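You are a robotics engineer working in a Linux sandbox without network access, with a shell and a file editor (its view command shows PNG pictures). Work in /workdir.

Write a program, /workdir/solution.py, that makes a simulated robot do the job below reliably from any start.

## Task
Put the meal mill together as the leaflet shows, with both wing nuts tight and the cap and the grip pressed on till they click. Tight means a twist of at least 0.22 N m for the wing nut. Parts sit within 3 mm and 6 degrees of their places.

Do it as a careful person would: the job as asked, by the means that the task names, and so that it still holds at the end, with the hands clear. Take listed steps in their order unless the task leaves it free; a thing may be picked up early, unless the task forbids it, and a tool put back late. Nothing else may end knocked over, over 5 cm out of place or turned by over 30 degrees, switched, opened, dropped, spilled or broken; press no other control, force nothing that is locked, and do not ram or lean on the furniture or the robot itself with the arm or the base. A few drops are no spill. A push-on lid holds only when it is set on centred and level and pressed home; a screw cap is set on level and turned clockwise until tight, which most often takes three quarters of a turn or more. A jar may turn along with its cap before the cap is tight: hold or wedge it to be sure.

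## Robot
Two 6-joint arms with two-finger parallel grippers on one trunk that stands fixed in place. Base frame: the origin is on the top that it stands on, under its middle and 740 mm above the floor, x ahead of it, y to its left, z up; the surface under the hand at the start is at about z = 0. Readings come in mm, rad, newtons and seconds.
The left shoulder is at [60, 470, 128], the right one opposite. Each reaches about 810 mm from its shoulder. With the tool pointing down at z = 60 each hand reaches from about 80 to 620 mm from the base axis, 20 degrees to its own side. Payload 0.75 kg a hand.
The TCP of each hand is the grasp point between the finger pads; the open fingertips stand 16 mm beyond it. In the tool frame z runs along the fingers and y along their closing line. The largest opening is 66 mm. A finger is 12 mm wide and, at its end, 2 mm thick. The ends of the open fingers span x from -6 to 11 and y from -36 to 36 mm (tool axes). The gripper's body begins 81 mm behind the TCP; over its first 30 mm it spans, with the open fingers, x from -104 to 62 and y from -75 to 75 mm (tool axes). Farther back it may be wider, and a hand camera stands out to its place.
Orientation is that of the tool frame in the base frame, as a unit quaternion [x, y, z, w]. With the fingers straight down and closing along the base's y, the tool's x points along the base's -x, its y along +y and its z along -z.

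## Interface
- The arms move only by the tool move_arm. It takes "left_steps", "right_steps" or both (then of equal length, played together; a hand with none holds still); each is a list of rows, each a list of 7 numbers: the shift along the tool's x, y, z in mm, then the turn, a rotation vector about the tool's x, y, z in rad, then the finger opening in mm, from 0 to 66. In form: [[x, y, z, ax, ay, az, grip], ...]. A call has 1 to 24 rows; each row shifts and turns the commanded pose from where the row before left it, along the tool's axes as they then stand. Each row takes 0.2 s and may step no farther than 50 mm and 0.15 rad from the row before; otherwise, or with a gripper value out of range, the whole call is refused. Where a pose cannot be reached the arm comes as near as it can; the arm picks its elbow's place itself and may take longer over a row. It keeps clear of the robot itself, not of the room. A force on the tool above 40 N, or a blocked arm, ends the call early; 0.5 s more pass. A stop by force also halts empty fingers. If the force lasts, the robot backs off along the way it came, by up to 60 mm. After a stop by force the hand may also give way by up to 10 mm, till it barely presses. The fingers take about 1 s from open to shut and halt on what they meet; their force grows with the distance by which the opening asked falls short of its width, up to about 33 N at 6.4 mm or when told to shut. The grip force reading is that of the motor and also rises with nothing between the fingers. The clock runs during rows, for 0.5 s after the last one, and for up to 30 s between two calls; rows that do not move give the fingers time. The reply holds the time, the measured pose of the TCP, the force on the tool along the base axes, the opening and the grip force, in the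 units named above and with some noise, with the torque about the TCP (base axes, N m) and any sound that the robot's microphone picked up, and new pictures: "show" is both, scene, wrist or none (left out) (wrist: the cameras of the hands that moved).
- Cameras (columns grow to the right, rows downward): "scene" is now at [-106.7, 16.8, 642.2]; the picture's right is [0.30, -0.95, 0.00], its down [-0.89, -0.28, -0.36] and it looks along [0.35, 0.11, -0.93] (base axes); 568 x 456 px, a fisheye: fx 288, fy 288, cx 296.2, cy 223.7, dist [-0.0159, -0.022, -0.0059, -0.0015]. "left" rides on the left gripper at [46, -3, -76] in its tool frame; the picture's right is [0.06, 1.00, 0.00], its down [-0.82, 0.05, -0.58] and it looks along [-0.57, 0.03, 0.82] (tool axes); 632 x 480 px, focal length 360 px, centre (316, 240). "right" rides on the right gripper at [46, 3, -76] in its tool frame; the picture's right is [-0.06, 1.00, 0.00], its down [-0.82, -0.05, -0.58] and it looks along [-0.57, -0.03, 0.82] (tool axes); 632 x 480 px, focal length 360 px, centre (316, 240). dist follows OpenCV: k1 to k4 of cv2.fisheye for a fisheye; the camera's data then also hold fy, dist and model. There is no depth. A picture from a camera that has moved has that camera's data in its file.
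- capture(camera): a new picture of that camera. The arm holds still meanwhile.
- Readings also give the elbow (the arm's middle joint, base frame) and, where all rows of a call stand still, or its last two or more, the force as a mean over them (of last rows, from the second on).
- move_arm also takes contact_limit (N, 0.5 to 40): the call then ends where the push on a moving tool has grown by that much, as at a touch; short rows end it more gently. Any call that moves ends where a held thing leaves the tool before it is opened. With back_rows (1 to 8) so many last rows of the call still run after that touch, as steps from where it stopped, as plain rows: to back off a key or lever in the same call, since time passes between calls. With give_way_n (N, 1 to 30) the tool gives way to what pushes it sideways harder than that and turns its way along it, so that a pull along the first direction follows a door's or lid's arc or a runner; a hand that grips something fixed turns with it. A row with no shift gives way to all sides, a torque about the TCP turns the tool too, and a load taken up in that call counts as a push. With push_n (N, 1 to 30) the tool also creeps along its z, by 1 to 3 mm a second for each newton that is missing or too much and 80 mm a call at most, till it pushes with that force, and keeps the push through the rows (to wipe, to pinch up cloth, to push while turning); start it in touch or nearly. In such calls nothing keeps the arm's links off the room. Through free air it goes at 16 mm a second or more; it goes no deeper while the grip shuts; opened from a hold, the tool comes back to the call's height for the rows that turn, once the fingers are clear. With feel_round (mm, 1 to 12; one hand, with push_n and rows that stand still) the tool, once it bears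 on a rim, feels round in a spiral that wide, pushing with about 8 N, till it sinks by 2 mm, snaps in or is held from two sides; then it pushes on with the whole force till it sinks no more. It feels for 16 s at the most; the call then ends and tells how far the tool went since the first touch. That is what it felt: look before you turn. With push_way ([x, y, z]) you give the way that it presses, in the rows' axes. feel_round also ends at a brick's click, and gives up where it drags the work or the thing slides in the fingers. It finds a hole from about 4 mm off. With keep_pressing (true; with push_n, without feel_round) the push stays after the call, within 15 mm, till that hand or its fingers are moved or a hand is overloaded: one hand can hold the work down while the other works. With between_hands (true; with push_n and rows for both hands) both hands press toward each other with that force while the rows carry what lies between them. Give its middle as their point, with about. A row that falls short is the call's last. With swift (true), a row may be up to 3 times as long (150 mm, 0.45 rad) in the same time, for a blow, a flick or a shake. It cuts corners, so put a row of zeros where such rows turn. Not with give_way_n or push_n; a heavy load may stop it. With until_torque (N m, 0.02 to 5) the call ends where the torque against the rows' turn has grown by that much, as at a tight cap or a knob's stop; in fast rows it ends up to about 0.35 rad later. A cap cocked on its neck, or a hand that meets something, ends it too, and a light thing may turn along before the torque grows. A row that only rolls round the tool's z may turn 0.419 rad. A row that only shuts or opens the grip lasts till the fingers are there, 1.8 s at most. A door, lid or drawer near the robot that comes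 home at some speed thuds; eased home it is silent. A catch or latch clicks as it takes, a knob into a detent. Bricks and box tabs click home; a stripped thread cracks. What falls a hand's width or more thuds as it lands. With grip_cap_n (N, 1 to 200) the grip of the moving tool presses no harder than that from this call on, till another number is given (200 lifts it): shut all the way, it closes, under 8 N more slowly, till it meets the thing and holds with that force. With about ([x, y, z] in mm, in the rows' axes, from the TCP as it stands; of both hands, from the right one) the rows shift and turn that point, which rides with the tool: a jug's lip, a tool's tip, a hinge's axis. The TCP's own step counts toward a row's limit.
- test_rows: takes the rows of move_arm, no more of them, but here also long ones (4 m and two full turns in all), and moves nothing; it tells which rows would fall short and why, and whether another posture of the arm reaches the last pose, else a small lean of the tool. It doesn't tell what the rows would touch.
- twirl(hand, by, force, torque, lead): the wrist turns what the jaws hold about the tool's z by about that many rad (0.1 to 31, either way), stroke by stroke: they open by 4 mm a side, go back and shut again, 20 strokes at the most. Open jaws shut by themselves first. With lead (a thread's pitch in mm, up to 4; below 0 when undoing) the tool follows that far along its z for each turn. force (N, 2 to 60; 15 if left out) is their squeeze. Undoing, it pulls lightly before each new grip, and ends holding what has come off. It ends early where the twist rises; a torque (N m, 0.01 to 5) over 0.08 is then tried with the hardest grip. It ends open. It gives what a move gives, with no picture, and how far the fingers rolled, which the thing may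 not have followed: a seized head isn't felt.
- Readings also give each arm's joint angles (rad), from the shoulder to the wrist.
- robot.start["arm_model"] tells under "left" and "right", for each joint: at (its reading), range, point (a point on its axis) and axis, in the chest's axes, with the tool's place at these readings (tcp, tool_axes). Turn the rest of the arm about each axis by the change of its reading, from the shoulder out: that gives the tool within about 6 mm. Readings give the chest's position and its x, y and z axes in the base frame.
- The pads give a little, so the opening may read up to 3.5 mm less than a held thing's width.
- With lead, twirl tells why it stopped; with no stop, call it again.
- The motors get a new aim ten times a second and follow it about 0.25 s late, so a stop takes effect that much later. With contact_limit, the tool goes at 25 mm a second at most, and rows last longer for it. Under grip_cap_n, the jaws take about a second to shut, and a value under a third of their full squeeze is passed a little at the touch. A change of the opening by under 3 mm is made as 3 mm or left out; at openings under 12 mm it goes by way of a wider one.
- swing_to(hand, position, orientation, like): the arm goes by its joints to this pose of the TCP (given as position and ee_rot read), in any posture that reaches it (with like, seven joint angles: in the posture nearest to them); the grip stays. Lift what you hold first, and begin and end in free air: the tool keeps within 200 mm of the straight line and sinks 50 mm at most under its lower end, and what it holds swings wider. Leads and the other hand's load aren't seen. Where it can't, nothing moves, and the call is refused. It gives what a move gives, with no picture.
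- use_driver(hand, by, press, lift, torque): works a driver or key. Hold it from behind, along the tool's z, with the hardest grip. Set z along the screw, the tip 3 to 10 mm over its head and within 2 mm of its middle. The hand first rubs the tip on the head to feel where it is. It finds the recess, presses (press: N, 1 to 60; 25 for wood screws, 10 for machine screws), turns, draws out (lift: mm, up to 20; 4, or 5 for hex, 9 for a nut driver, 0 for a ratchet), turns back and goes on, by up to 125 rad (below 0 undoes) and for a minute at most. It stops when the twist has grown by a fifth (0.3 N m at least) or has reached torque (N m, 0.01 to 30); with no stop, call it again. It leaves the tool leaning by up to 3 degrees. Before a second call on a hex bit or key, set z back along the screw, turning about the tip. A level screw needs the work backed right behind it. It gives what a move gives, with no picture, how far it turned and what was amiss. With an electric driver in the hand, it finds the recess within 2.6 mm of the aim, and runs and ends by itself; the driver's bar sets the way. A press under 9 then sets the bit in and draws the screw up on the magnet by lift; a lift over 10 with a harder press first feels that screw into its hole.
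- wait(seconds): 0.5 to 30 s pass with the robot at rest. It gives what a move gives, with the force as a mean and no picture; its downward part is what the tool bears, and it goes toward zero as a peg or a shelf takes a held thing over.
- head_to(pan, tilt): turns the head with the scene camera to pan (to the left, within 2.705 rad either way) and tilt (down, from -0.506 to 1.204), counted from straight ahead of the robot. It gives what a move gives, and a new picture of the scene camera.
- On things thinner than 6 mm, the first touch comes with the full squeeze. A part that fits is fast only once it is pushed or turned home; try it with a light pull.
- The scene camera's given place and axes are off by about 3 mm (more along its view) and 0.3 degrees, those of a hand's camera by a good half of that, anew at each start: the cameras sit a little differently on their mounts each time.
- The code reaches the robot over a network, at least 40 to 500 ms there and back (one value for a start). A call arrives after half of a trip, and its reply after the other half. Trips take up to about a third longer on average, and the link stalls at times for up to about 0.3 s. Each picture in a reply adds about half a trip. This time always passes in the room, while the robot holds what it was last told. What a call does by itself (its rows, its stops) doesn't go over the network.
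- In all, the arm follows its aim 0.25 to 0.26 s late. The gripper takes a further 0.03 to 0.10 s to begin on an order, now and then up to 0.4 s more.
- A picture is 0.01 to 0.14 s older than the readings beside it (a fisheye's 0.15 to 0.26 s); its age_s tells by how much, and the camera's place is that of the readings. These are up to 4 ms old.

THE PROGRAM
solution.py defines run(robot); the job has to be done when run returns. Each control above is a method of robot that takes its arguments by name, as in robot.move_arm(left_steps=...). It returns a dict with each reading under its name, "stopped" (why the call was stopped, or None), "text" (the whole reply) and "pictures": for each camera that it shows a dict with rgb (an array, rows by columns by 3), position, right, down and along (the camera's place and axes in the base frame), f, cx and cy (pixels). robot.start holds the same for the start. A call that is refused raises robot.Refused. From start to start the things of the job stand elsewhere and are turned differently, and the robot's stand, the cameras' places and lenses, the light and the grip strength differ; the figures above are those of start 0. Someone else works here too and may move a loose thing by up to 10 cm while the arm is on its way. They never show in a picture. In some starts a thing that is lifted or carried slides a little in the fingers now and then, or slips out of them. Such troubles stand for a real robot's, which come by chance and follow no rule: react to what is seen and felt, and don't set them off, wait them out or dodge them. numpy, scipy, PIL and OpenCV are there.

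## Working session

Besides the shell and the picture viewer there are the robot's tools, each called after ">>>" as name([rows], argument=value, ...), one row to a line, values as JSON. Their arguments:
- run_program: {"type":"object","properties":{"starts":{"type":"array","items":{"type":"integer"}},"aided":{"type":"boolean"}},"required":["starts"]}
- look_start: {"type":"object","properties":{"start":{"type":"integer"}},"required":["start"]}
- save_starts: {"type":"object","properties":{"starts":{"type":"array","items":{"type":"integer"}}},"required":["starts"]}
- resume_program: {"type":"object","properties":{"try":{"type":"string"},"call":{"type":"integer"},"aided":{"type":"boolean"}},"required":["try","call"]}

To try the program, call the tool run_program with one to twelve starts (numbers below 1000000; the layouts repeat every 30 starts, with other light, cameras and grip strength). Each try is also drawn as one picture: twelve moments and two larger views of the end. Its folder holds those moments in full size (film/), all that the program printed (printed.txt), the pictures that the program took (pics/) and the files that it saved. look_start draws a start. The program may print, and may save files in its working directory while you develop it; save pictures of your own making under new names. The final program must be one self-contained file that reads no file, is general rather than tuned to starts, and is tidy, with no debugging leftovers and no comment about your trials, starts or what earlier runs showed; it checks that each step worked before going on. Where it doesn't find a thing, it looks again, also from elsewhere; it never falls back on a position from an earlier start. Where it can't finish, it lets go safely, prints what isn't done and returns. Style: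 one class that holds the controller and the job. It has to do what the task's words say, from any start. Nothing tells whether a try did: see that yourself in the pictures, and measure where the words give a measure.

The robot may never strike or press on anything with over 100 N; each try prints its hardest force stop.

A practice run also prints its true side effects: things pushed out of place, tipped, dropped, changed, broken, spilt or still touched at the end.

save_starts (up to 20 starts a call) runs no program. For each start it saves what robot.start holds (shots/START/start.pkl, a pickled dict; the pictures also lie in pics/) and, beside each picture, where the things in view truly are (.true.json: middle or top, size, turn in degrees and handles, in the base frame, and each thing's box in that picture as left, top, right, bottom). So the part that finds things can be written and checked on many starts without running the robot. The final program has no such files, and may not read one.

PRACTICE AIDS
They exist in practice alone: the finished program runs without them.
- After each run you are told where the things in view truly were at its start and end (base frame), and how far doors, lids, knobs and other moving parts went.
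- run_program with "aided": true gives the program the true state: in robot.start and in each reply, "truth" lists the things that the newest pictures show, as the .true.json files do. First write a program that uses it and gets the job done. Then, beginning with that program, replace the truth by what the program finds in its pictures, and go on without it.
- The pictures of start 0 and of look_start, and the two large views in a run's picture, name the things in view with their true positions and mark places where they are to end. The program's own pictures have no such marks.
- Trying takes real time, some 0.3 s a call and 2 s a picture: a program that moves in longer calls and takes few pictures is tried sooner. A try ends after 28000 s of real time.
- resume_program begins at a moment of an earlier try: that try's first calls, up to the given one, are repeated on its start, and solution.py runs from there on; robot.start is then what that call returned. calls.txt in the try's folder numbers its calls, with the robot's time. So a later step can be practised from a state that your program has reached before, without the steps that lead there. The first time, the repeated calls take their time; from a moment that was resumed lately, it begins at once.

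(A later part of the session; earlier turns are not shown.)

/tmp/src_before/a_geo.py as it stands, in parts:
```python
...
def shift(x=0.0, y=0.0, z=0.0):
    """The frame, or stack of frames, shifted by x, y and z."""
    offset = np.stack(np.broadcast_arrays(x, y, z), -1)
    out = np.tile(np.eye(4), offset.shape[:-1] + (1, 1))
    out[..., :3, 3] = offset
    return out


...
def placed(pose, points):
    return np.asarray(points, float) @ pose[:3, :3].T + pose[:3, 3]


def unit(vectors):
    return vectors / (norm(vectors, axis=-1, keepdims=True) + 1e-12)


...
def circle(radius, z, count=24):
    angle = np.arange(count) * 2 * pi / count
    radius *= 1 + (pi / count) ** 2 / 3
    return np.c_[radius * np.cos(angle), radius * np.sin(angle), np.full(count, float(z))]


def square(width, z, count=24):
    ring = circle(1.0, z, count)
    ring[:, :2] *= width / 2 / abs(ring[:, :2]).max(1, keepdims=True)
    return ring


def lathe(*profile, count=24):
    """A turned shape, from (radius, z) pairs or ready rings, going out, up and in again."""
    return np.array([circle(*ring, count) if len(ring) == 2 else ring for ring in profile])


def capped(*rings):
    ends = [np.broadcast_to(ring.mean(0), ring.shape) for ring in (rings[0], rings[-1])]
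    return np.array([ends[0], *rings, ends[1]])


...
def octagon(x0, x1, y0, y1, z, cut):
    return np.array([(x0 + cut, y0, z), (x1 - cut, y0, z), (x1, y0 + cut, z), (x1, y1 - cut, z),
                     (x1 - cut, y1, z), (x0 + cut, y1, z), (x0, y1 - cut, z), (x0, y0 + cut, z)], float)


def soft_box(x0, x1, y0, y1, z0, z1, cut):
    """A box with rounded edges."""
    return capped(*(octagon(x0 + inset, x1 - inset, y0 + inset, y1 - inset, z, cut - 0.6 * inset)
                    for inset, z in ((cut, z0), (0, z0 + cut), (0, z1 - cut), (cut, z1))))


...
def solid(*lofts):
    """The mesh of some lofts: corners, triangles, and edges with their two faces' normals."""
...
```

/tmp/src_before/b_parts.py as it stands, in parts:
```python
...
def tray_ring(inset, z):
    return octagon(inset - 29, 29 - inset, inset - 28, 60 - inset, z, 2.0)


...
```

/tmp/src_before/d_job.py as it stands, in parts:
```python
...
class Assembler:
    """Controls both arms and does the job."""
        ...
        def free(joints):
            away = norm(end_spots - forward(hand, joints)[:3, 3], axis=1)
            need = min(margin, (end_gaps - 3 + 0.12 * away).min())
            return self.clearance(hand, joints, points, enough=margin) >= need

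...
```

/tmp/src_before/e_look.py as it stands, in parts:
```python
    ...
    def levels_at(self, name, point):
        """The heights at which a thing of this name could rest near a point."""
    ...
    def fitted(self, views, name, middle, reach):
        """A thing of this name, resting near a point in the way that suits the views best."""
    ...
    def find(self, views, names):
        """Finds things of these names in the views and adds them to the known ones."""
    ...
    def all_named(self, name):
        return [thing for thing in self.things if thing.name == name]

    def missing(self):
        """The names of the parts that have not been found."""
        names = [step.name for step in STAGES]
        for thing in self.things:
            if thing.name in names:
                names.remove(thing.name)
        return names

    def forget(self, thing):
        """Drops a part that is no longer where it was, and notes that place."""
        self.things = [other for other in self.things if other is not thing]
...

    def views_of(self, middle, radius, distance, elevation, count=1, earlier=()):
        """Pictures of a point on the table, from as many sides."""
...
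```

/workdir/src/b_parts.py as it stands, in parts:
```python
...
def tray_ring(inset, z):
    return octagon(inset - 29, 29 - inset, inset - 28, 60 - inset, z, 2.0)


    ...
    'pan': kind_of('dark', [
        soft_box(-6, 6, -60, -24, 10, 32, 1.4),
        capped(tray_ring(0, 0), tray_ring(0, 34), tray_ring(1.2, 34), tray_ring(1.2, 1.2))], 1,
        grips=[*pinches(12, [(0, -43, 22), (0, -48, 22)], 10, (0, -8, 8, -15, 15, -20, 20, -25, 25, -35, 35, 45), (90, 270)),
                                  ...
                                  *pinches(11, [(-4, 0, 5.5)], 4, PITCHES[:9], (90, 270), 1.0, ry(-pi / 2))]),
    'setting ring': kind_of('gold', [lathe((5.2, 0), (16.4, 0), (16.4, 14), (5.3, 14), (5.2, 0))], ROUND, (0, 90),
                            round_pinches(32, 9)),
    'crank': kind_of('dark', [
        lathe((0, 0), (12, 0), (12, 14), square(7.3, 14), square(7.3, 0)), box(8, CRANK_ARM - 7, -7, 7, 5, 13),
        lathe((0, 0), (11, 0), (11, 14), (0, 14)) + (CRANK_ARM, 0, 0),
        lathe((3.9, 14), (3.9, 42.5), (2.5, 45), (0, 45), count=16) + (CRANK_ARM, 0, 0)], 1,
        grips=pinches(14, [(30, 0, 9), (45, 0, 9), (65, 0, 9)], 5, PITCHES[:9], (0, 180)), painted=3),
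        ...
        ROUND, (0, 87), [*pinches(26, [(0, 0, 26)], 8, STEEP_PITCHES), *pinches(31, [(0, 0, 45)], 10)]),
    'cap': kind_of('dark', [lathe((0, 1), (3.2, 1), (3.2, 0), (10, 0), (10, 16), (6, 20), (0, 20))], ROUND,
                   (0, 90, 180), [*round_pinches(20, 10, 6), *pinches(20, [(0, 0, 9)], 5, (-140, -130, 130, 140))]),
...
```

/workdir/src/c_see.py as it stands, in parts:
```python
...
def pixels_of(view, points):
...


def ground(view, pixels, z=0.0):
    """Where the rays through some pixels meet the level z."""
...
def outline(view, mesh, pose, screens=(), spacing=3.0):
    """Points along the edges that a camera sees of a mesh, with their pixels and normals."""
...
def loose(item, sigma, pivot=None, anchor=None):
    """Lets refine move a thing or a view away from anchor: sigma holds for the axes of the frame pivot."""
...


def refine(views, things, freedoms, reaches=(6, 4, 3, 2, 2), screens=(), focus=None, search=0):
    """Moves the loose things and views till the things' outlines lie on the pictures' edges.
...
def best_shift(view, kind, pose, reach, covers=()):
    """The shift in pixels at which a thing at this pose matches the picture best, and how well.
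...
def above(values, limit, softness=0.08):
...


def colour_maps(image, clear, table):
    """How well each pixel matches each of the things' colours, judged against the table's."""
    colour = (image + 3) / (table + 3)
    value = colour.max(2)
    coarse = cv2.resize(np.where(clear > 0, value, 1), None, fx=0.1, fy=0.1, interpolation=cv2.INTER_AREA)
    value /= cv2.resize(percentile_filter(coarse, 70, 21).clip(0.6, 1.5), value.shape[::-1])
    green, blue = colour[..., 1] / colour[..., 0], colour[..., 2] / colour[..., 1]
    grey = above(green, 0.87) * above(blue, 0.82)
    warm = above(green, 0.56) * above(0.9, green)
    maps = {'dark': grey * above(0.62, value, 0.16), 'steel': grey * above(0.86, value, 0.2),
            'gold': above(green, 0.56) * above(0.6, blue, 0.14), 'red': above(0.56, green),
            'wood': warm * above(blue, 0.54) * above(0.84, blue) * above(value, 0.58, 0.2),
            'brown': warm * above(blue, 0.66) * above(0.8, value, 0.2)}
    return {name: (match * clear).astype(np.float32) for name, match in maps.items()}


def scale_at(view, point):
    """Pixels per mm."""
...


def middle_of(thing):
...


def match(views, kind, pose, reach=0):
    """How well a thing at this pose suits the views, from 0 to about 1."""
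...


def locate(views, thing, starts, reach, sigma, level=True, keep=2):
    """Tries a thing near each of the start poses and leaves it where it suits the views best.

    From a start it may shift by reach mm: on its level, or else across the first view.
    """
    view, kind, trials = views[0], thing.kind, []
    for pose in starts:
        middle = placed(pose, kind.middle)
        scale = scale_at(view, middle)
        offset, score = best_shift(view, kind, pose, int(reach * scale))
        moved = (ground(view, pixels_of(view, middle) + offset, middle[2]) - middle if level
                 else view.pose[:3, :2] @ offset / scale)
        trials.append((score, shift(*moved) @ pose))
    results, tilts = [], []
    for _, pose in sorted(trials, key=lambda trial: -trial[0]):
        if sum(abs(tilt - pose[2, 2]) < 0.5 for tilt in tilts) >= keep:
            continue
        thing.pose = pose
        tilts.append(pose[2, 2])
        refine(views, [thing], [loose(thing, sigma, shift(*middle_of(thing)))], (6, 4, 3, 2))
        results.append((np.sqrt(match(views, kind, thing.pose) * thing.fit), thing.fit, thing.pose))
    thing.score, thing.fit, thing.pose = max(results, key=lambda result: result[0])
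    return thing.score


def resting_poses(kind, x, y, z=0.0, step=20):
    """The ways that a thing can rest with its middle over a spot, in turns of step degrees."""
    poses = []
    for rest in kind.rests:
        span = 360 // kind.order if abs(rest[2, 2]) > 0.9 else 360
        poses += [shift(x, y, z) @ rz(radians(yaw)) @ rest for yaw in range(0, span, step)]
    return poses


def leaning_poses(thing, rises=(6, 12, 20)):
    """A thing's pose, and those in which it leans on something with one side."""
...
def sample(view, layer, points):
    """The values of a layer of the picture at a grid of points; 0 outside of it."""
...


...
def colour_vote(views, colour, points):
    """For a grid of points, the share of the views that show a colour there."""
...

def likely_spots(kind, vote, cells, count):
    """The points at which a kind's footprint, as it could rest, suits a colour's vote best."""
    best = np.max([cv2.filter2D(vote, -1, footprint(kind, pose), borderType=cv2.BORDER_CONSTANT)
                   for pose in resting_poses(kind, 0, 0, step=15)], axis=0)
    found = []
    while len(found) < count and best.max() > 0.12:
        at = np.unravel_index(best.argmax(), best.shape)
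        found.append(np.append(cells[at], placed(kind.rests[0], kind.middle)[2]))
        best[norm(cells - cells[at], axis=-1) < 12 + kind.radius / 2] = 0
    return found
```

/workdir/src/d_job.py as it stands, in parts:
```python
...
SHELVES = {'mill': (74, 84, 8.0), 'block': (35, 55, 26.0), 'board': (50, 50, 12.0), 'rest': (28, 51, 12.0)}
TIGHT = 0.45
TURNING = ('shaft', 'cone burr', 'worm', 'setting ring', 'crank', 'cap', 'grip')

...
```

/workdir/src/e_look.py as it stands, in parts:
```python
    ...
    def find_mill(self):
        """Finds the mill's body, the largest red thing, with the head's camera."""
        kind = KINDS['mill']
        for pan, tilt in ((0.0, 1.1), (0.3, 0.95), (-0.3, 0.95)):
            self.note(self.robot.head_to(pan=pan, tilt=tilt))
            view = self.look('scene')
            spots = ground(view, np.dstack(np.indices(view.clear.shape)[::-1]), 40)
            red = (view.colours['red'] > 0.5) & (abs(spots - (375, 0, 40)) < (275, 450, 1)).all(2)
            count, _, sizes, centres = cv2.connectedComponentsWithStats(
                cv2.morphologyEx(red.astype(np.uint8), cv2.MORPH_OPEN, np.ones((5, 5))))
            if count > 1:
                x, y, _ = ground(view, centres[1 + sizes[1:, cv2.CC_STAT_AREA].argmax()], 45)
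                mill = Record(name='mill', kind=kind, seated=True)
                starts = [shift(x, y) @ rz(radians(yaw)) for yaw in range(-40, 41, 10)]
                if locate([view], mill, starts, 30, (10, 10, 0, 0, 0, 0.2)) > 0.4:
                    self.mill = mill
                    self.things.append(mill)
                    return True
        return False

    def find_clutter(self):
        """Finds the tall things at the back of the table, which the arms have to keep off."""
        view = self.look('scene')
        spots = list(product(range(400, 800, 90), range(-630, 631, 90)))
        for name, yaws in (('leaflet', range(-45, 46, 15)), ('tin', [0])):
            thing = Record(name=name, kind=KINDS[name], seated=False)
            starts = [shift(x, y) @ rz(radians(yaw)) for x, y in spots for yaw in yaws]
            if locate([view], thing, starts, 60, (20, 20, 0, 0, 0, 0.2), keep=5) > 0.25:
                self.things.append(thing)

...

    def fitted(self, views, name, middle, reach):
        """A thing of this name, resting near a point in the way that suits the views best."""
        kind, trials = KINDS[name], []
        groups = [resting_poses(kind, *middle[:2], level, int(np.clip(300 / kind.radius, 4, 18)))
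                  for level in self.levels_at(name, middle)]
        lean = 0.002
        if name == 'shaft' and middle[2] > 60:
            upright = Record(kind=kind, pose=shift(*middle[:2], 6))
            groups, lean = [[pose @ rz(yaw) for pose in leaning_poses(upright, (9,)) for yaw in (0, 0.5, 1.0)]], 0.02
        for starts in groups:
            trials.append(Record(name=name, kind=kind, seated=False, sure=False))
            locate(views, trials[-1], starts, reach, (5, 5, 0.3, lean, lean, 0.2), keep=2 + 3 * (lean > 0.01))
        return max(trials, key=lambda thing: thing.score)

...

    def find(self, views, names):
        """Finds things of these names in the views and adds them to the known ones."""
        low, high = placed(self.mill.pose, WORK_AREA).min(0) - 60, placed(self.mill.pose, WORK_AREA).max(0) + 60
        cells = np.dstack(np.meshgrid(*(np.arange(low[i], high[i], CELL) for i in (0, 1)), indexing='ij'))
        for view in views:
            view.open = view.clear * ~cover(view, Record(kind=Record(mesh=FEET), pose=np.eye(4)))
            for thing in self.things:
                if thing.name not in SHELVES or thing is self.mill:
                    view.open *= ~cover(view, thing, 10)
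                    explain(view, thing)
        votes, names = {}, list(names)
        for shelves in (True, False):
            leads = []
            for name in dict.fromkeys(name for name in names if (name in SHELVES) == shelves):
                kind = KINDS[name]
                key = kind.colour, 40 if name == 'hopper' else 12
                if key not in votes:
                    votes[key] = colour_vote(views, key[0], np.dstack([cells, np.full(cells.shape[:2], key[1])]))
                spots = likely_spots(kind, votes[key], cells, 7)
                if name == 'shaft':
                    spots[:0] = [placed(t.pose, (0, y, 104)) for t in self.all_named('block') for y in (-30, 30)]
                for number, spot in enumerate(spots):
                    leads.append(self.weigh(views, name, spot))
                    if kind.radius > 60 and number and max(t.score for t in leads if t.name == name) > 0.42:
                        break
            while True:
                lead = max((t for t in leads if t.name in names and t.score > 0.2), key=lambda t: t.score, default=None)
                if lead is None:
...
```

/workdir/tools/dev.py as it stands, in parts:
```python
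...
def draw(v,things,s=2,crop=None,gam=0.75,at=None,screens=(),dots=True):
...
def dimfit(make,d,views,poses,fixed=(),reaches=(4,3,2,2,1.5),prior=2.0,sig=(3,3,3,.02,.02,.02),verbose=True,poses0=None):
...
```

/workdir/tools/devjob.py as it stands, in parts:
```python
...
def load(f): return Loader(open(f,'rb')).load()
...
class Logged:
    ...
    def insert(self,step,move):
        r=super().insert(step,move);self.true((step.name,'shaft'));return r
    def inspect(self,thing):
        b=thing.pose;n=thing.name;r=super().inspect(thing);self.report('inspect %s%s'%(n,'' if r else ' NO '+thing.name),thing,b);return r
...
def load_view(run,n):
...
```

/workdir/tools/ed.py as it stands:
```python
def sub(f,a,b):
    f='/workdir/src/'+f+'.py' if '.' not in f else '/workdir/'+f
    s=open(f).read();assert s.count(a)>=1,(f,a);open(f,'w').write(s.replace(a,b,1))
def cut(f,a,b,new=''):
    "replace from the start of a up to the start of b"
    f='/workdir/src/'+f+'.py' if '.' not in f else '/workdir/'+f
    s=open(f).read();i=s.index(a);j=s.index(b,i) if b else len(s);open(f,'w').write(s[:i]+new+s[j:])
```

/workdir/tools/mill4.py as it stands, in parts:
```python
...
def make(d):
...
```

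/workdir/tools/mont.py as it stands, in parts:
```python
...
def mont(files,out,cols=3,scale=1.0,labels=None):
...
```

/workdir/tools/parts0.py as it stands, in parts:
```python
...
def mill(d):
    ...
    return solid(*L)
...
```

```bash
cd /workdir; cp -r src build/src_029; python - <<'E'
import sys;sys.path.insert(0,'tools')
from ed import *
# colour map
sub('c_see',"""    grey = above(green, 0.87) * above(blue, 0.82)
""","""    grey = above(green + 0.35 * (0.38 - value).clip(0), 0.87) * above(blue, 0.82)
""")
sub('c_see',"grey * above(0.62, value, 0.16)","grey * above(0.58, value, 0.25)")
cut('c_see',"def locate(","def resting_poses",'''def agreement(view, mesh, pose):
    """How much of a mesh's outline at this pose the picture bears out, less how much it does not."""
    line = outline(view, mesh, pose, view.screens, 2.0)
    (nx, ny), (x, y) = line.normals.T, np.round(line.pixels).astype(int).T
    return ((view.edges[y, x] * np.c_[nx * nx - ny * ny, 2 * nx * ny]).sum(1).clip(-0.1, 0.35) - 0.03).sum()


def best_turn(views, thing):
    """Turns a thing about its own axis to where its lugs, ears or corners suit the views best."""
    kind = thing.kind
    poses = thing.pose @ rz(np.arange(0, 2 * pi / kind.order, min(0.1, 2.0 / kind.radius)))
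    thing.pose = max(poses, key=lambda pose: sum(agreement(view, kind.mesh, pose) for view in views))


def locate(views, thing, starts, reach, sigma, level=True, keep=2, slack=0.0):
    """Tries a thing near each of the start poses and leaves it where it suits the views best.

    From a start it may shift by reach mm: on its level, or else across the first view.
    The other views may be out by about slack mm; they are returned as they then stand.
    """
    view, kind, trials = views[0], thing.kind, []
    for pose in starts:
        middle = placed(pose, kind.middle)
        scale = scale_at(view, middle)
        offset, score = best_shift(view, kind, pose, int(reach * scale))
        moved = (ground(view, pixels_of(view, middle) + offset, middle[2]) - middle if level
                 else view.pose[:3, :2] @ offset / scale)
        trials.append((score, shift(*moved) @ pose))
    results, axes = [], []
    for _, pose in sorted(trials, key=lambda trial: -trial[0]):
        alike = [axis @ pose[:3, 2] for axis in axes if abs(axis[2] - pose[2, 2]) < 0.5]
        if sum(same > 0 for same in alike) >= keep or len(alike) > keep:
            continue
        thing.pose, seen = pose, [view, *(Record(**vars(other)) for other in views[1:])]
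        axes.append(pose[:3, 2])
        eased = [loose(other, (slack, slack, slack, 0, 0, 0)) for other in seen[1:] if slack]
        refine(seen, [thing], [loose(thing, sigma, shift(*middle_of(thing))), *eased], (6, 4, 3, 2),
               search=int(4 * slack * scale))
        strain = sum(norm(free.step) ** 2 for free in eased) / (30 * slack**2 + 1e-9)
        results.append((np.sqrt(match(seen, kind, thing.pose) * thing.fit) / (1 + strain), thing.fit, thing.pose, seen))
    thing.score, thing.fit, thing.pose, seen = max(results, key=lambda result: result[0])
    return seen


''')
sub('e_look',"""                if locate([view], mill, starts, 30, (10, 10, 0, 0, 0, 0.2)) > 0.4:""","""                locate([view], mill, starts, 30, (10, 10, 0, 0, 0, 0.2))
                if mill.score > 0.4:""")
sub('e_look',"""            if locate([view], thing, starts, 60, (20, 20, 0, 0, 0, 0.2), keep=5) > 0.25:""","""            locate([view], thing, starts, 60, (20, 20, 0, 0, 0, 0.2), keep=5)
            if thing.score > 0.25:""")
cut('e_look',"    def fitted(","    def find(self",'''    def fitted(self, views, name, middle, reach, slack=0.0):
        """A thing of this name for each level near a point, resting as suits the views best."""
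        kind, trials, lean = KINDS[name], [], 0.002
        groups = [resting_poses(kind, *middle[:2], level, int(np.clip(300 / kind.radius, 4, 18)))
                  for level in self.levels_at(name, middle)]
        if name == 'shaft' and middle[2] > 60:
            upright = Record(kind=kind, pose=shift(*middle[:2], 6))
            groups, lean = [[pose @ rz(yaw) for pose in leaning_poses(upright, (9,)) for yaw in (0, 0.5, 1.0)]], 0.02
        for starts in groups:
            trials.append(Record(name=name, kind=kind, seated=False, sure=False))
            trials[-1].views = locate(views, trials[-1], starts, reach, (5, 5, 0.3, lean, lean, 0.2),
                                      keep=2 + 3 * (lean > 0.01), slack=slack)
        return trials

    def weigh(self, views, name, middle):
        """A thing of this name near a point, placed and scored by the views that show it best."""
        radius = KINDS[name].radius
        ring = (middle + circle(min(radius * 0.6, 40), 0, 8))[None]
        merits = [sample(view, view.open, ring).mean() ** 2 * scale_at(view, middle)
                  * unit(view.pose[:3, 3] - middle)[2] for view in views]
        views = [views[i] for i in np.argsort(merits)[:-5:-1] if merits[i] > 0.3 * max(merits)]
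        leads = []
        for thing in self.fitted(views[:1], name, middle, 6 + radius / 4) if views else ():
            doubt = 0.12 * sum(n == name and norm(spot - middle_of(thing)) < 15 for n, spot in self.misses)
            doubt += 0.15 * (name == 'shaft' and middle[2] < 60)
            del thing.views
            leads.append(Record(name=name, thing=thing, views=views, doubt=doubt,
                                score=match(views, thing.kind, thing.pose, 3) - doubt))
        return max(leads, key=lambda lead: lead.score, default=Record(name=name, score=0.0))

''')
sub('e_look',"""                key = kind.colour, 40 if name == 'hopper' else 12
                if key not in votes:
                    votes[key] = colour_vote(views, key[0], np.dstack([cells, np.full(cells.shape[:2], key[1])]))
                spots = likely_spots(kind, votes[key], cells, 7)
""","""                heights = (40,) if name == 'hopper' else (12, 30) if kind.radius < 25 else (12,)
                for z in heights:
                    if (kind.colour, z) not in votes:
                        votes[kind.colour, z] = colour_vote(views, kind.colour, np.insert(cells, 2, z, axis=2))
                spots = likely_spots(kind, [votes[kind.colour, z] for z in heights], cells, 5 + 2 * len(heights))
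""")
sub('c_see',"def likely_spots(kind, vote, cells, count):","def likely_spots(kind, votes, cells, count):")
sub('c_see',"""suits a colour's vote best.""","""suits any of the votes best.""")
sub('c_see',"for pose in resting_poses(kind, 0, 0, step=15)], axis=0)","for pose in resting_poses(kind, 0, 0, step=15) for vote in votes], axis=0)")
cut('e_look',"    def inspect(self",None,'''    def recognise(self, views, names, middle):
        """The thing, of any of these names, that close views show near a point. The first name is likeliest."""
        best = max((trial for name in names
                    for trial in self.fitted(views, name, middle, 10 + KINDS[names[0]].radius / 4, SLACK)),
                   key=lambda trial: trial.score + 0.02 * (trial.name == names[0]))
        if best.kind.order in (2, 4) and abs(best.pose[2, 2]) > 0.9:
            best_turn(best.views, best)
            locate(views, best, [best.pose], 1, (2, 2, 0.5, 0.002, 0.002, 0.05), slack=SLACK)
        if 0.2 < best.score < 0.55 and best.name != 'shaft':
            leaning = Record(**vars(best))
            locate(views, leaning, leaning_poses(best), 5, (5, 5, 3, 0.1, 0.1, 0.2), keep=5, slack=SLACK)
            best = leaning if leaning.score > best.score + 0.1 else best
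        del best.views
        return best

    def inspect(self, thing):
        """Looks closely at a loose part, and finds out what it is and how it rests.

        Returns whether it is the part that it was taken for.
        """
        name, kind, middle, views = thing.name, thing.kind, middle_of(thing), []
        for elevation in (62, 62) if name == 'shaft' else (75, 45):
            views = self.views_of(middle, kind.radius + 12, 130 + kind.radius * 1.3, elevation, earlier=views)
        if not views:
            return False
        doubted = self.missing() + [t.name for t in self.things if t.kind.grips and not t.sure]
        rivals = {other for other in doubted if other != name and KINDS[other].colour == kind.colour
                  and 0.6 < KINDS[other].radius / kind.radius < 1.6 and kind.radius < 45 and not thing.sure}
        best = self.recognise(views, [name, *sorted(rivals)], middle)
        if best.score < 0.35:
            self.forget(thing)
            return False
        if best.name != name and best.name not in self.missing():
            double = min((t for t in self.all_named(best.name) if not t.sure), key=lambda t: t.score)
            double.name, double.kind = name, kind
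        vars(thing).update(vars(best), sure=True)
        return best.name == name
''')
sub('d_job',"TIGHT = 0.45\n","SLACK = 1.0\nTIGHT = 0.45\n")
E
cat > tools/insp_test.py <<'E'
from devjob import *
import devjob,dev
only=os.environ.get('ONLY')
for d in [d for p in sys.argv[1:] for d in sorted(glob.glob('/workdir/runs/%s*'%p))]:
    a=Assembler.__new__(Assembler);vars(a).update(load(d+'/ck_0.pkl')['state']);B=pickle.load(open(d+'/book.pkl','rb'));t0=time.time();out=[]
    for n,P,m,N in B:
        if only and n not in only.split(','): continue
        V=[load_view(d,k) for k in N];K=KINDS[n]
        if os.environ.get('REV'): V=V[::-1]
        rivals=[o for o in KINDS if o!=n and KINDS[o].grips and KINDS[o].colour==K.colour and 0.6<KINDS[o].radius/K.radius<1.6 and K.radius<45]
        b=a.recognise(V,[n],m);rs=[(o,a.recognise(V,[o],m).score) for o in rivals]
        e=norm(middle_of(b)-placed(P,K.middle));ax=np.degrees(np.arccos(np.clip(b.pose[:3,2]@P[:3,2],-1,1)))
        R=inv(P)@b.pose;yaw=0 if K.order==ROUND or abs(P[2,2])<0.9 else (np.degrees(np.arctan2(R[1,0],R[0,0]))+180/K.order)%(360/K.order)-180/K.order
        r=max(rs,key=lambda x:x[1],default=('',0))
        flag='!!' if e>6 or min(ax,180-ax)>8 or abs(yaw)>6 or r[1]>b.score-0.05 or b.score<0.45 else ''
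        out.append('%s%s %.2f/%.2f e%.0f%s%s%s'%(flag,n[:5],b.score,b.fit,e,' ax%.0f'%ax if ax>4 else '',' yaw%.0f'%yaw if abs(yaw)>2.5 else '',' (%s %.2f)'%(r[0][:4],r[1]) if r[1]>b.score-0.2 else ''))
    print(d[-11:],'%.0fs'%(time.time()-t0),' | '.join(out))
E
export OMP_NUM_THREADS=1 OPENBLAS_NUM_THREADS=1; (python tools/insp_test.py 030 > /tmp/i1.txt 2>&1 &) ; V= python tools/find_test.py 030 2>&1 | cut -c1-300; cat /tmp/i1.txt
```

```text
/030_start0 22s BAD ['spacer off 298 tilt 0/0 sc 0.51', 'cap off 2 tilt 90/0 sc 0.73'] EXTRA ['board [244. 328.  10.] 0.72', 'block [125.  75.  13.] 0.68', 'rest [ 548. -208.    6.] 0.00']
030_start12 23s BAD [] EXTRA ['block [276. 149.  13.] 0.74', 'board [138. 293.  10.] 0.73', 'rest [ 428. -289.    6.] 0.00']
030_start18 20s BAD ['ring burr off 7 tilt 0/0 sc 0.43', 'hopper off 7 tilt 0/0 sc 0.43', 'bridge off 7 tilt 0/0 sc 0.83'] EXTRA ['block [162. 240.  13.] 0.79', 'board [255. 385.  10.] 0.68', 'rest [574. -20.   6.] 0.00']
030_start28 20s BAD [] EXTRA ['block [272. 170.  13.] 0.74', 'board [196. 331.  10.] 0.71', 'rest [ 578. -206.    6.] 0.00']
/030_start4 22s BAD ['spacer off 10 tilt 0/90 sc 0.25'] EXTRA ['block [268. 158.  13.] 0.72', 'board [242. 299.  10.] 0.72', 'rest [ 369. -260.    6.] 0.00']
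/030_start9 21s BAD ['cap off 9 tilt 90/0 sc 0.71'] EXTRA ['board [132. 262.  10.] 0.72', 'block [272. 170.  13.] 0.72', 'rest [ 521. -221.    6.] 0.00']
/030_start0 22s worm 0.64/0.65 e3 (bush 0.50) | setti 0.67/0.55 e2 | cap 0.70/0.60 e2 | cone  0.62/0.65 e2 | bridg 0.74/0.73 e4 | !!pan 0.45/0.48 e2 | ring  0.60/0.74 e2 | crank 0.55/0.66 e5 | space 0.60/0.66 e3 (cap 0.50) | hoppe 0.46/0.65 e2 | wing  0.71/0.78 e2 | !!grip 0.55/0.60 e3 ax89 | space 0.64/0.74 e2 (cap 0.53) | bush 0.77/0.87 e3 | wing  0.73/0.73 e3
030_start12 20s setti 0.68/0.59 e2 | crank 0.56/0.68 e2 | bridg 0.82/0.85 e3 | ring  0.61/0.71 e2 | cap 0.58/0.55 e2 | worm 0.75/0.77 e1 | cone  0.64/0.73 e3 | pan 0.51/0.57 e2 | wing  0.70/0.79 e4 | space 0.69/0.83 e3 | space 0.75/0.76 e4 (cap 0.58) | hoppe 0.51/0.72 e5 | bush 0.71/0.70 e5 | !!grip 0.60/0.60 e5 ax90 | wing  0.78/0.80 e4
030_start18 19s ring  0.61/0.78 e5 | setti 0.66/0.59 e3 | pan 0.53/0.58 e6 | cone  0.65/0.77 e2 | bridg 0.81/0.86 e5 | cap 0.66/0.72 e1 | !!crank 0.45/0.53 e4 | worm 0.71/0.76 e5 (bush 0.52) | !!hoppe 0.06/0.09 e40 yaw-8 ( 0.00) | space 0.60/0.69 e6 (cap 0.44) | bush 0.76/0.75 e4 | !!space 0.44/0.56 e6 (cap 0.38) | wing  0.77/0.78 e6 ax5 | !!grip 0.62/0.68 e7 ax88 | !!wing  0.67/0.64 e7
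030_start28 19s worm 0.70/0.75 e4 (bush 0.63) | pan 0.48/0.48 e4 | ring  0.59/0.76 e4 | cap 0.70/0.64 e4 | crank 0.60/0.79 e4 | bridg 0.83/0.91 e3 | setti 0.62/0.55 e4 | cone  0.71/0.78 e3 | !!grip 0.60/0.56 e4 ax90 | wing  0.73/0.78 e3 | bush 0.74/0.73 e2 | hoppe 0.60/0.78 e4 | space 0.76/0.81 e2 (cap 0.56) | wing  0.79/0.86 e2 | space 0.68/0.82 e3 (cap 0.52)
/030_start4 18s ring  0.62/0.76 e2 | cap 0.56/0.53 e1 (spac 0.39) | crank 0.53/0.76 e1 | bridg 0.80/0.88 e2 | setti 0.69/0.60 e0 | pan 0.52/0.66 e1 | cone  0.75/0.83 e1 | bush 0.81/0.89 e1 | worm 0.74/0.84 e1 (bush 0.64) | wing  0.79/0.85 e2 | hoppe 0.59/0.78 e2 | space 0.76/0.83 e3 | !!space 0.37/0.44 e14 ax8 (cap 0.39) | wing  0.76/0.79 e3 | !!grip 0.68/0.72 e4 ax91
/030_start9 19s ring  0.50/0.64 e5 | !!setti 0.60/0.47 e6 | cap 0.55/0.45 e5 (spac 0.35) | pan 0.50/0.54 e5 | !!bridg 0.76/0.78 e6 | crank 0.52/0.54 e5 | worm 0.63/0.64 e4 (bush 0.52) | cone  0.59/0.60 e3 yaw3 | wing  0.79/0.78 e2 | bush 0.76/0.88 e1 | hoppe 0.61/0.82 e4 | wing  0.71/0.79 e1 | !!grip 0.58/0.55 e3 ax90 | space 0.77/0.84 e3 (cap 0.59) | space 0.76/0.88 e4 (cap 0.57)
```

```bash
cd /workdir; cat tools/df3.py; cat tools/mont.py
```

```text
from df2 import *
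P=['029','03','028','02[0-7]']
S={'ring burr':(lambda d:solid(lathe((d.i,0),(d.r,0),(d.r,28),(d.i,28),(d.i,0),count=32),*both_ways(box(-d.w,d.w,28.5,d.l,d.a,d.b))),dict(i=23.5,r=28.9,w=4.8,l=36,a=8.4,b=17.7)),
'spacer':(lambda d:solid(lathe((4.3,0),(d.r,0),(d.r,20),(d.i,20),(4.3,0))),dict(r=9,i=4.5)),
'bush':(lambda d:solid(lathe((d.i,0),(d.r,0),(d.r,10),(d.R,10),(d.R,22),(d.i,22),(d.i,0))),dict(i=5.2,r=8,R=12.1)),
'cap':(lambda d:solid(lathe((0,1),(3.2,1),(3.2,0),(d.r,0),(d.r,d.a),(d.t,20),(0,20))),dict(r=10,a=16,t=6)),
'setting ring':(lambda d:solid(lathe((d.i,0),(d.r,0),(d.r,14),(d.i,14),(d.i,0))),dict(i=5.3,r=16.4)),
'hopper':(M['hopper'][0],dict(i=31,r=33,a=14.5,R=58,I=55.8,j=30,b=13,t=23.3,c=10,w=12.8,l=88,e=60.2,f=66,h=5.05)),
'crank':(lambda d:solid(lathe((0,0),(d.r,0),(d.r,14),square(d.s,14),square(d.s,0)),box(8,103,-d.w,d.w,d.a,d.b),lathe((0,0),(d.e,0),(d.e,d.h),(0,d.h))+(d.L,0,0),lathe((d.p,14),(d.p,d.q),(d.t,d.u),(0,d.u),count=16)+(d.L,0,0)),dict(r=12,s=7.3,w=7,a=5,b=13,e=11,h=14,L=110,p=3.9,q=42.5,t=2.5,u=45)),
}
a=[]
for n in sys.argv[1:]:
    try: a+=fit(n,*S[n],(),P)[:3]
    except Exception as e: print(n,'none',e)
mont(a,'view/a.png',6)
import sys,cv2,numpy as np
def mont(files,out,cols=3,scale=1.0,labels=None):
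    ims=[cv2.imread(f) if isinstance(f,str) else f for f in files]
    ims=[cv2.resize(i,None,fx=scale,fy=scale,interpolation=cv2.INTER_CUBIC if scale>1 else cv2.INTER_AREA) for i in ims]
    h=max(i.shape[0] for i in ims);w=max(i.shape[1] for i in ims)
    rows=(len(ims)+cols-1)//cols
    M=np.zeros((rows*h,cols*w,3),np.uint8)
    for k,i in enumerate(ims):
        if i.ndim==2: i=cv2.cvtColor(i,cv2.COLOR_GRAY2BGR)
        i=i.copy()
        lab=labels[k] if labels else (files[k][-28:] if isinstance(files[k],str) else str(k))
        cv2.putText(i,lab,(3,12),cv2.FONT_HERSHEY_SIMPLEX,0.45,(0,255,255),1)
        M[k//cols*h:k//cols*h+i.shape[0],k%cols*w:k%cols*w+i.shape[1]]=i
    cv2.imwrite(out,M)
if __name__=='__main__':
    mont(sys.argv[4:],sys.argv[1],int(sys.argv[2]),float(sys.argv[3]))
```

```bash
cd /workdir; export OMP_NUM_THREADS=1 OPENBLAS_NUM_THREADS=1; cat > tools/df4.py <<'E'
from devjob import *
def fit(name,make,d,fixed=()):
    V=[];P=[]
    for r in sorted(glob.glob('/workdir/runs/030*')):
        a=Assembler.__new__(Assembler);vars(a).update(load(r+'/ck_0.pkl')['state'])
        for n,T,m,N in pickle.load(open(r+'/book.pkl','rb')):
            if n==name:
                W=[load_view(r,k) for k in N];b=a.recognise(W,[n],m)
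                if b.score<0.42: continue
                for v in W:
                    t=Record(**vars(b));locate([v],t,[b.pose],3,(2,2,2,.003,.003,.01),level=False);V.append(v);P.append(t.pose)
    print(name,len(V));d,P=dimfit(make,d,V,P,fixed,sig=(2,2,1,.004,.004,.02));K=Record(mesh=make(Record(**d)))
    s=5 if KINDS[name].radius<25 else 2
    return [draw(v,[Record(kind=K,pose=p)],s,316,dots=k) for v,p in list(zip(V,P))[:3] for k in(True,False)]
def tray(i,z,d): return octagon(i-d.w,d.w-i,i-d.a,d.b-i,z,d.c)
S={'bush':(lambda d:solid(lathe((d.i,0),(d.r,0),(d.r,10),(d.R,10),(d.R,22),(d.i,22),(d.i,0))),dict(i=5.2,r=8,R=12.1)),
'cap':(lambda d:solid(lathe((0,1),(3.2,1),(3.2,0),(d.r,0),(d.r,d.a),(d.t,d.h),(0,d.h))),dict(r=10,a=16,t=6,h=20)),
'setting ring':(lambda d:solid(lathe((d.i,0),(d.r,0),(d.r,d.h),(d.i,d.h),(d.i,0))),dict(i=5.3,r=16.4,h=14)),
'pan':(lambda d:solid(soft_box(-d.k,d.k,-d.l,-24,d.m,d.n,1.4),capped(tray(0,0,d),tray(0,d.h,d),tray(d.t,d.h,d),tray(d.t,1.2,d))),dict(k=6,l=60,m=10,n=32,w=29,a=28,b=60,c=2,h=34,t=1.2)),
'crank':(lambda d:solid(lathe((0,0),(d.r,0),(d.r,d.H),square(d.s,d.H),square(d.s,0)),box(8,103,-d.w,d.w,d.a,d.b),lathe((0,0),(d.e,0),(d.e,d.h),(0,d.h))+(d.L,0,0),lathe((d.p,14),(d.p,d.q),(d.t,d.u),(0,d.u),count=16)+(d.L,0,0)),dict(r=12,H=14,s=7.3,w=7,a=5,b=13,e=11,h=14,L=110,p=3.9,q=42.5,t=2.5,u=45)),
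'grip':(lambda d:solid(lathe((0,1),(4.2,1),(4.2,0),(d.a,0),(d.b,d.B),(d.c,d.C),(d.e,d.E),(d.f,d.F),(0,d.F))),dict(a=13.1,b=13.1,B=34.5,c=15.6,C=47.4,e=13.3,E=57,f=8,F=60)),
}
a=[]
for n in sys.argv[1:]: a+=fit(n,*S[n])
mont(a,'view/a.png',6)
E
python tools/df4.py cap 'setting ring' pan crank
```

```text
cap 12
r=9.66(0.05) a=15.59(0.25) t=5.68(1.35) h=19.65(1.23)
fit [0.92 1.   0.82 0.89 0.9  1.   0.93 0.9  0.75 1.   0.91 0.85]
setting ring 12
i=5.06(0.04) r=16.22(0.04) h=13.29(0.13)
fit [0.88 0.87 0.92 0.94 0.96 0.91 0.96 0.81 0.94 0.92 0.71 0.84]
pan 12
k=5.45(0.05) l=59.16(0.21) m=8.24(0.19) n=31.39(0.14) w=28.36(0.05) a=26.77(0.19) b=59.23(0.23) c=2.25(0.09) h=33.54(0.08) t=-0.00(0.02)
fit [0.84 0.65 0.74 0.69 0.8  0.8  0.8  0.74 0.89 0.76 0.77 0.64]
crank 12
r=11.88(0.04) H=13.69(0.13) s=7.02(0.12) w=7.04(0.03) a=5.12(0.14) b=12.24(0.11) e=10.82(0.05) h=13.65(0.17) L=110.15(0.17) p=3.92(0.05) q=41.92(0.46) t=2.46(0.08) u=44.74(0.19)
fit [0.63 0.78 0.64 0.9  0.45 0.68 0.77 0.84 0.85 0.77 0.61 0.58]
```

View /workdir/view/a.png

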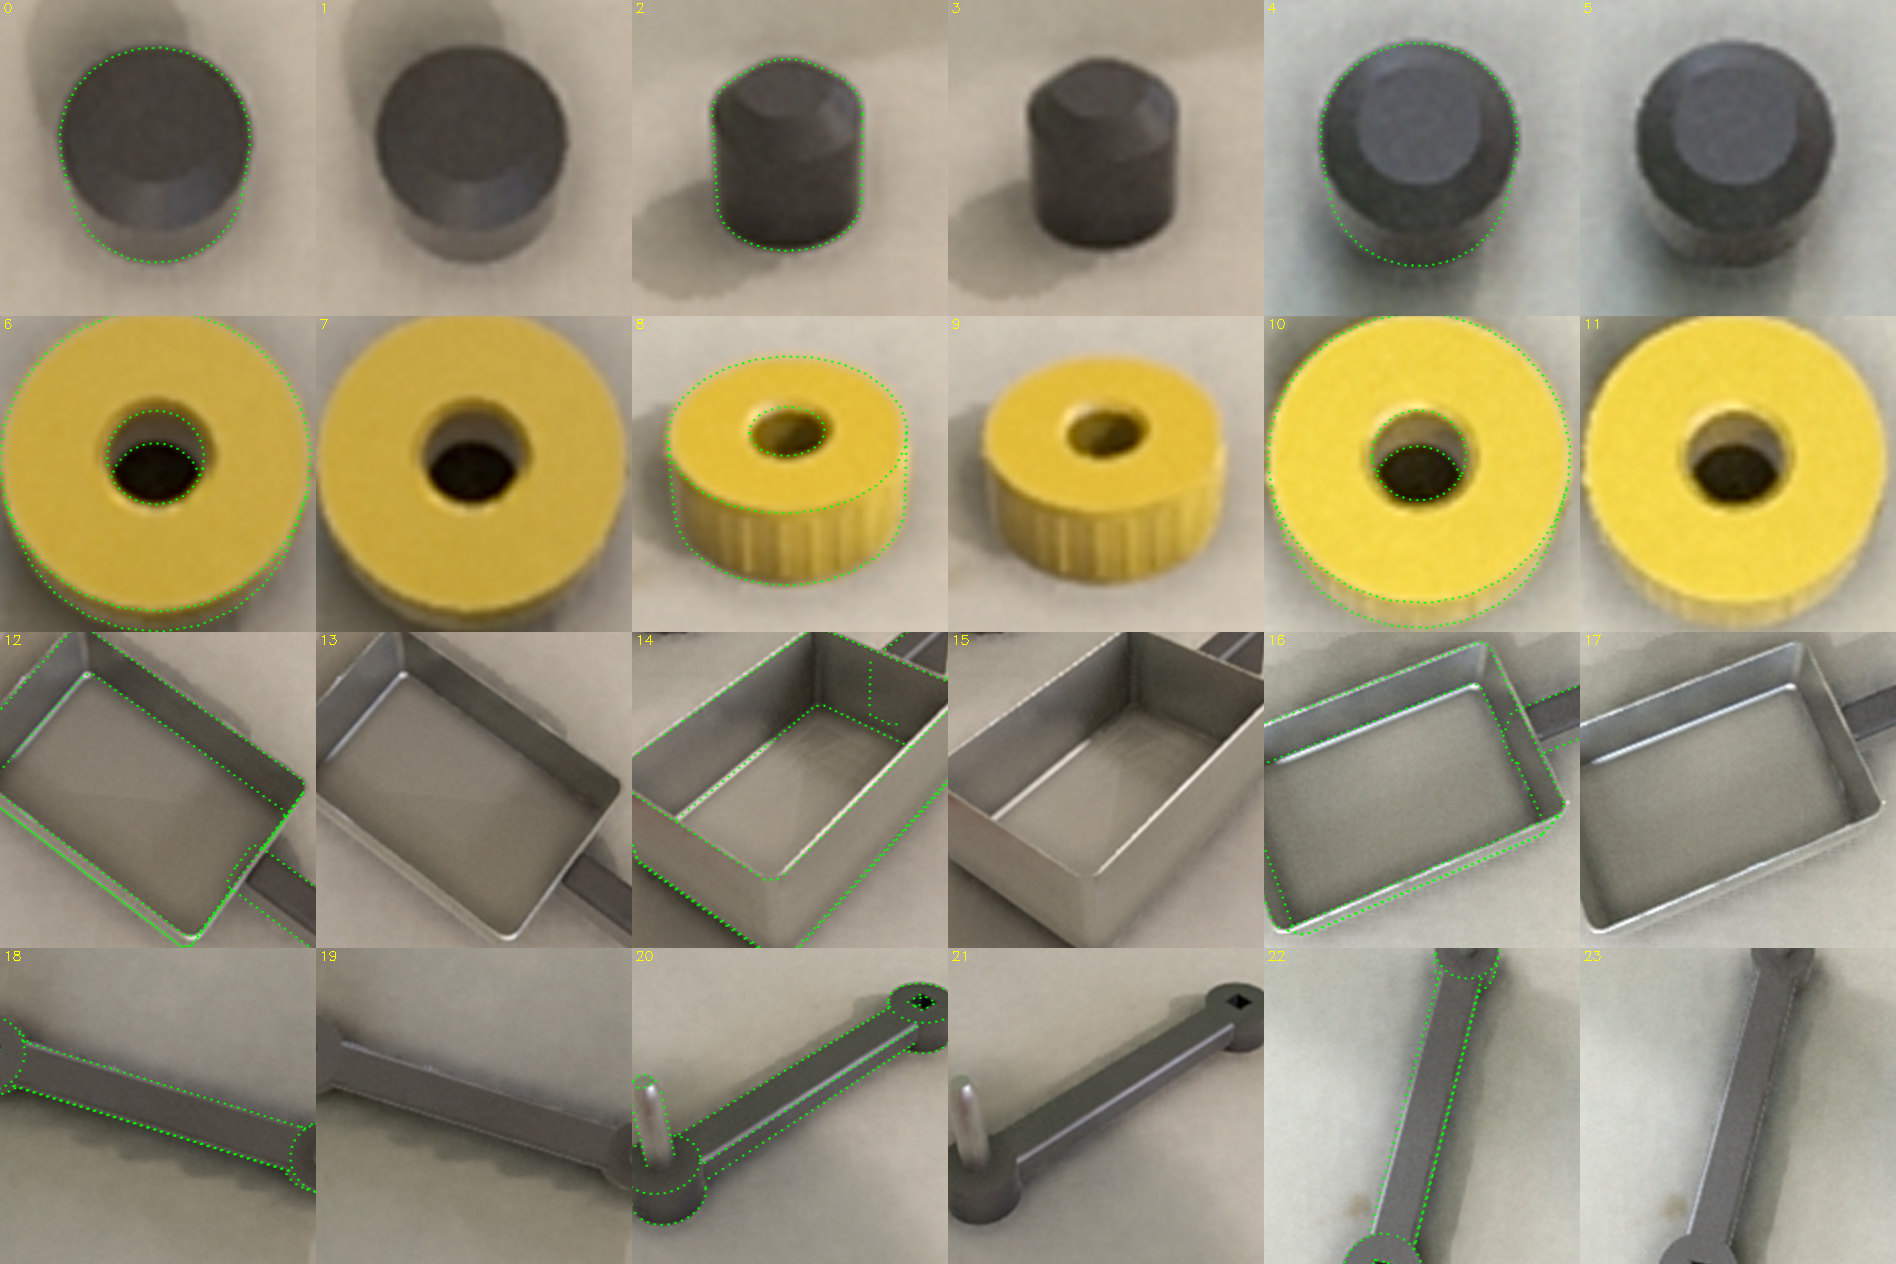

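```bash
cd /workdir; export OMP_NUM_THREADS=1 OPENBLAS_NUM_THREADS=1; python tools/df4.py bush grip; python - <<'E'
import sys;sys.path.insert(0,'tools')
from ed import *
sub('b_parts',"octagon(inset - 29, 29 - inset, inset - 28, 60 - inset, z, 2.0)","octagon(inset - 28.6, 28.6 - inset, inset - 27, 59.4 - inset, z, 2.2)")
sub('b_parts',"soft_box(-6, 6, -60, -24, 10, 32, 1.4)","soft_box(-5.5, 5.5, -59.2, -26.5, 8.3, 31.4, 1.4)")
sub('b_parts',"capped(tray_ring(0, 0), tray_ring(0, 34), tray_ring(1.2, 34), tray_ring(1.2, 1.2))","capped(tray_ring(0, 0), tray_ring(0, 33.6), tray_ring(0.4, 33.6), tray_ring(0.4, 1.2))")
sub('b_parts',"lathe((5.2, 0), (16.4, 0), (16.4, 14), (5.3, 14), (5.2, 0))","lathe((5.1, 0), (16.2, 0), (16.2, 13.5), (5.1, 13.5), (5.1, 0))")
sub('b_parts',"(10, 0), (10, 16), (6, 20), (0, 20)","(9.7, 0), (9.7, 15.7), (5.8, 19.8), (0, 19.8)")
sub('b_parts',"lathe((0, 0), (12, 0), (12, 14), square(7.3, 14), square(7.3, 0)), box(8, CRANK_ARM - 7, -7, 7, 5, 13)","lathe((0, 0), (11.9, 0), (11.9, 13.7), square(7.1, 13.7), square(7.1, 0)),\n        box(10, CRANK_ARM - 9, -7, 7, 5.1, 12.4)")
sub('b_parts',"lathe((0, 0), (11, 0), (11, 14), (0, 14))","lathe((0, 0), (10.8, 0), (10.8, 13.7), (0, 13.7))")
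sub('b_parts',"lathe((3.9, 14), (3.9, 42.5), (2.5, 45), (0, 45), count=16)","lathe((3.9, 13.7), (3.9, 42), (2.5, 44.8), (0, 44.8), count=16)")
E
```

```text
bush 12
i=5.03(0.04) r=7.76(0.10) R=11.99(0.03)
fit [0.98 0.87 0.89 0.81 0.93 0.82 0.92 0.84 0.95 0.9  0.9  0.96]
grip 12
a=12.94(0.05) b=13.11(0.05) B=33.94(0.45) c=15.45(0.06) C=45.73(0.26) e=12.94(0.11) E=55.61(0.19) f=6.14(0.30) F=59.68(0.18)
fit [0.9  0.73 0.87 0.88 0.83 0.62 0.93 0.74 0.94 0.95 0.88 0.83]
```

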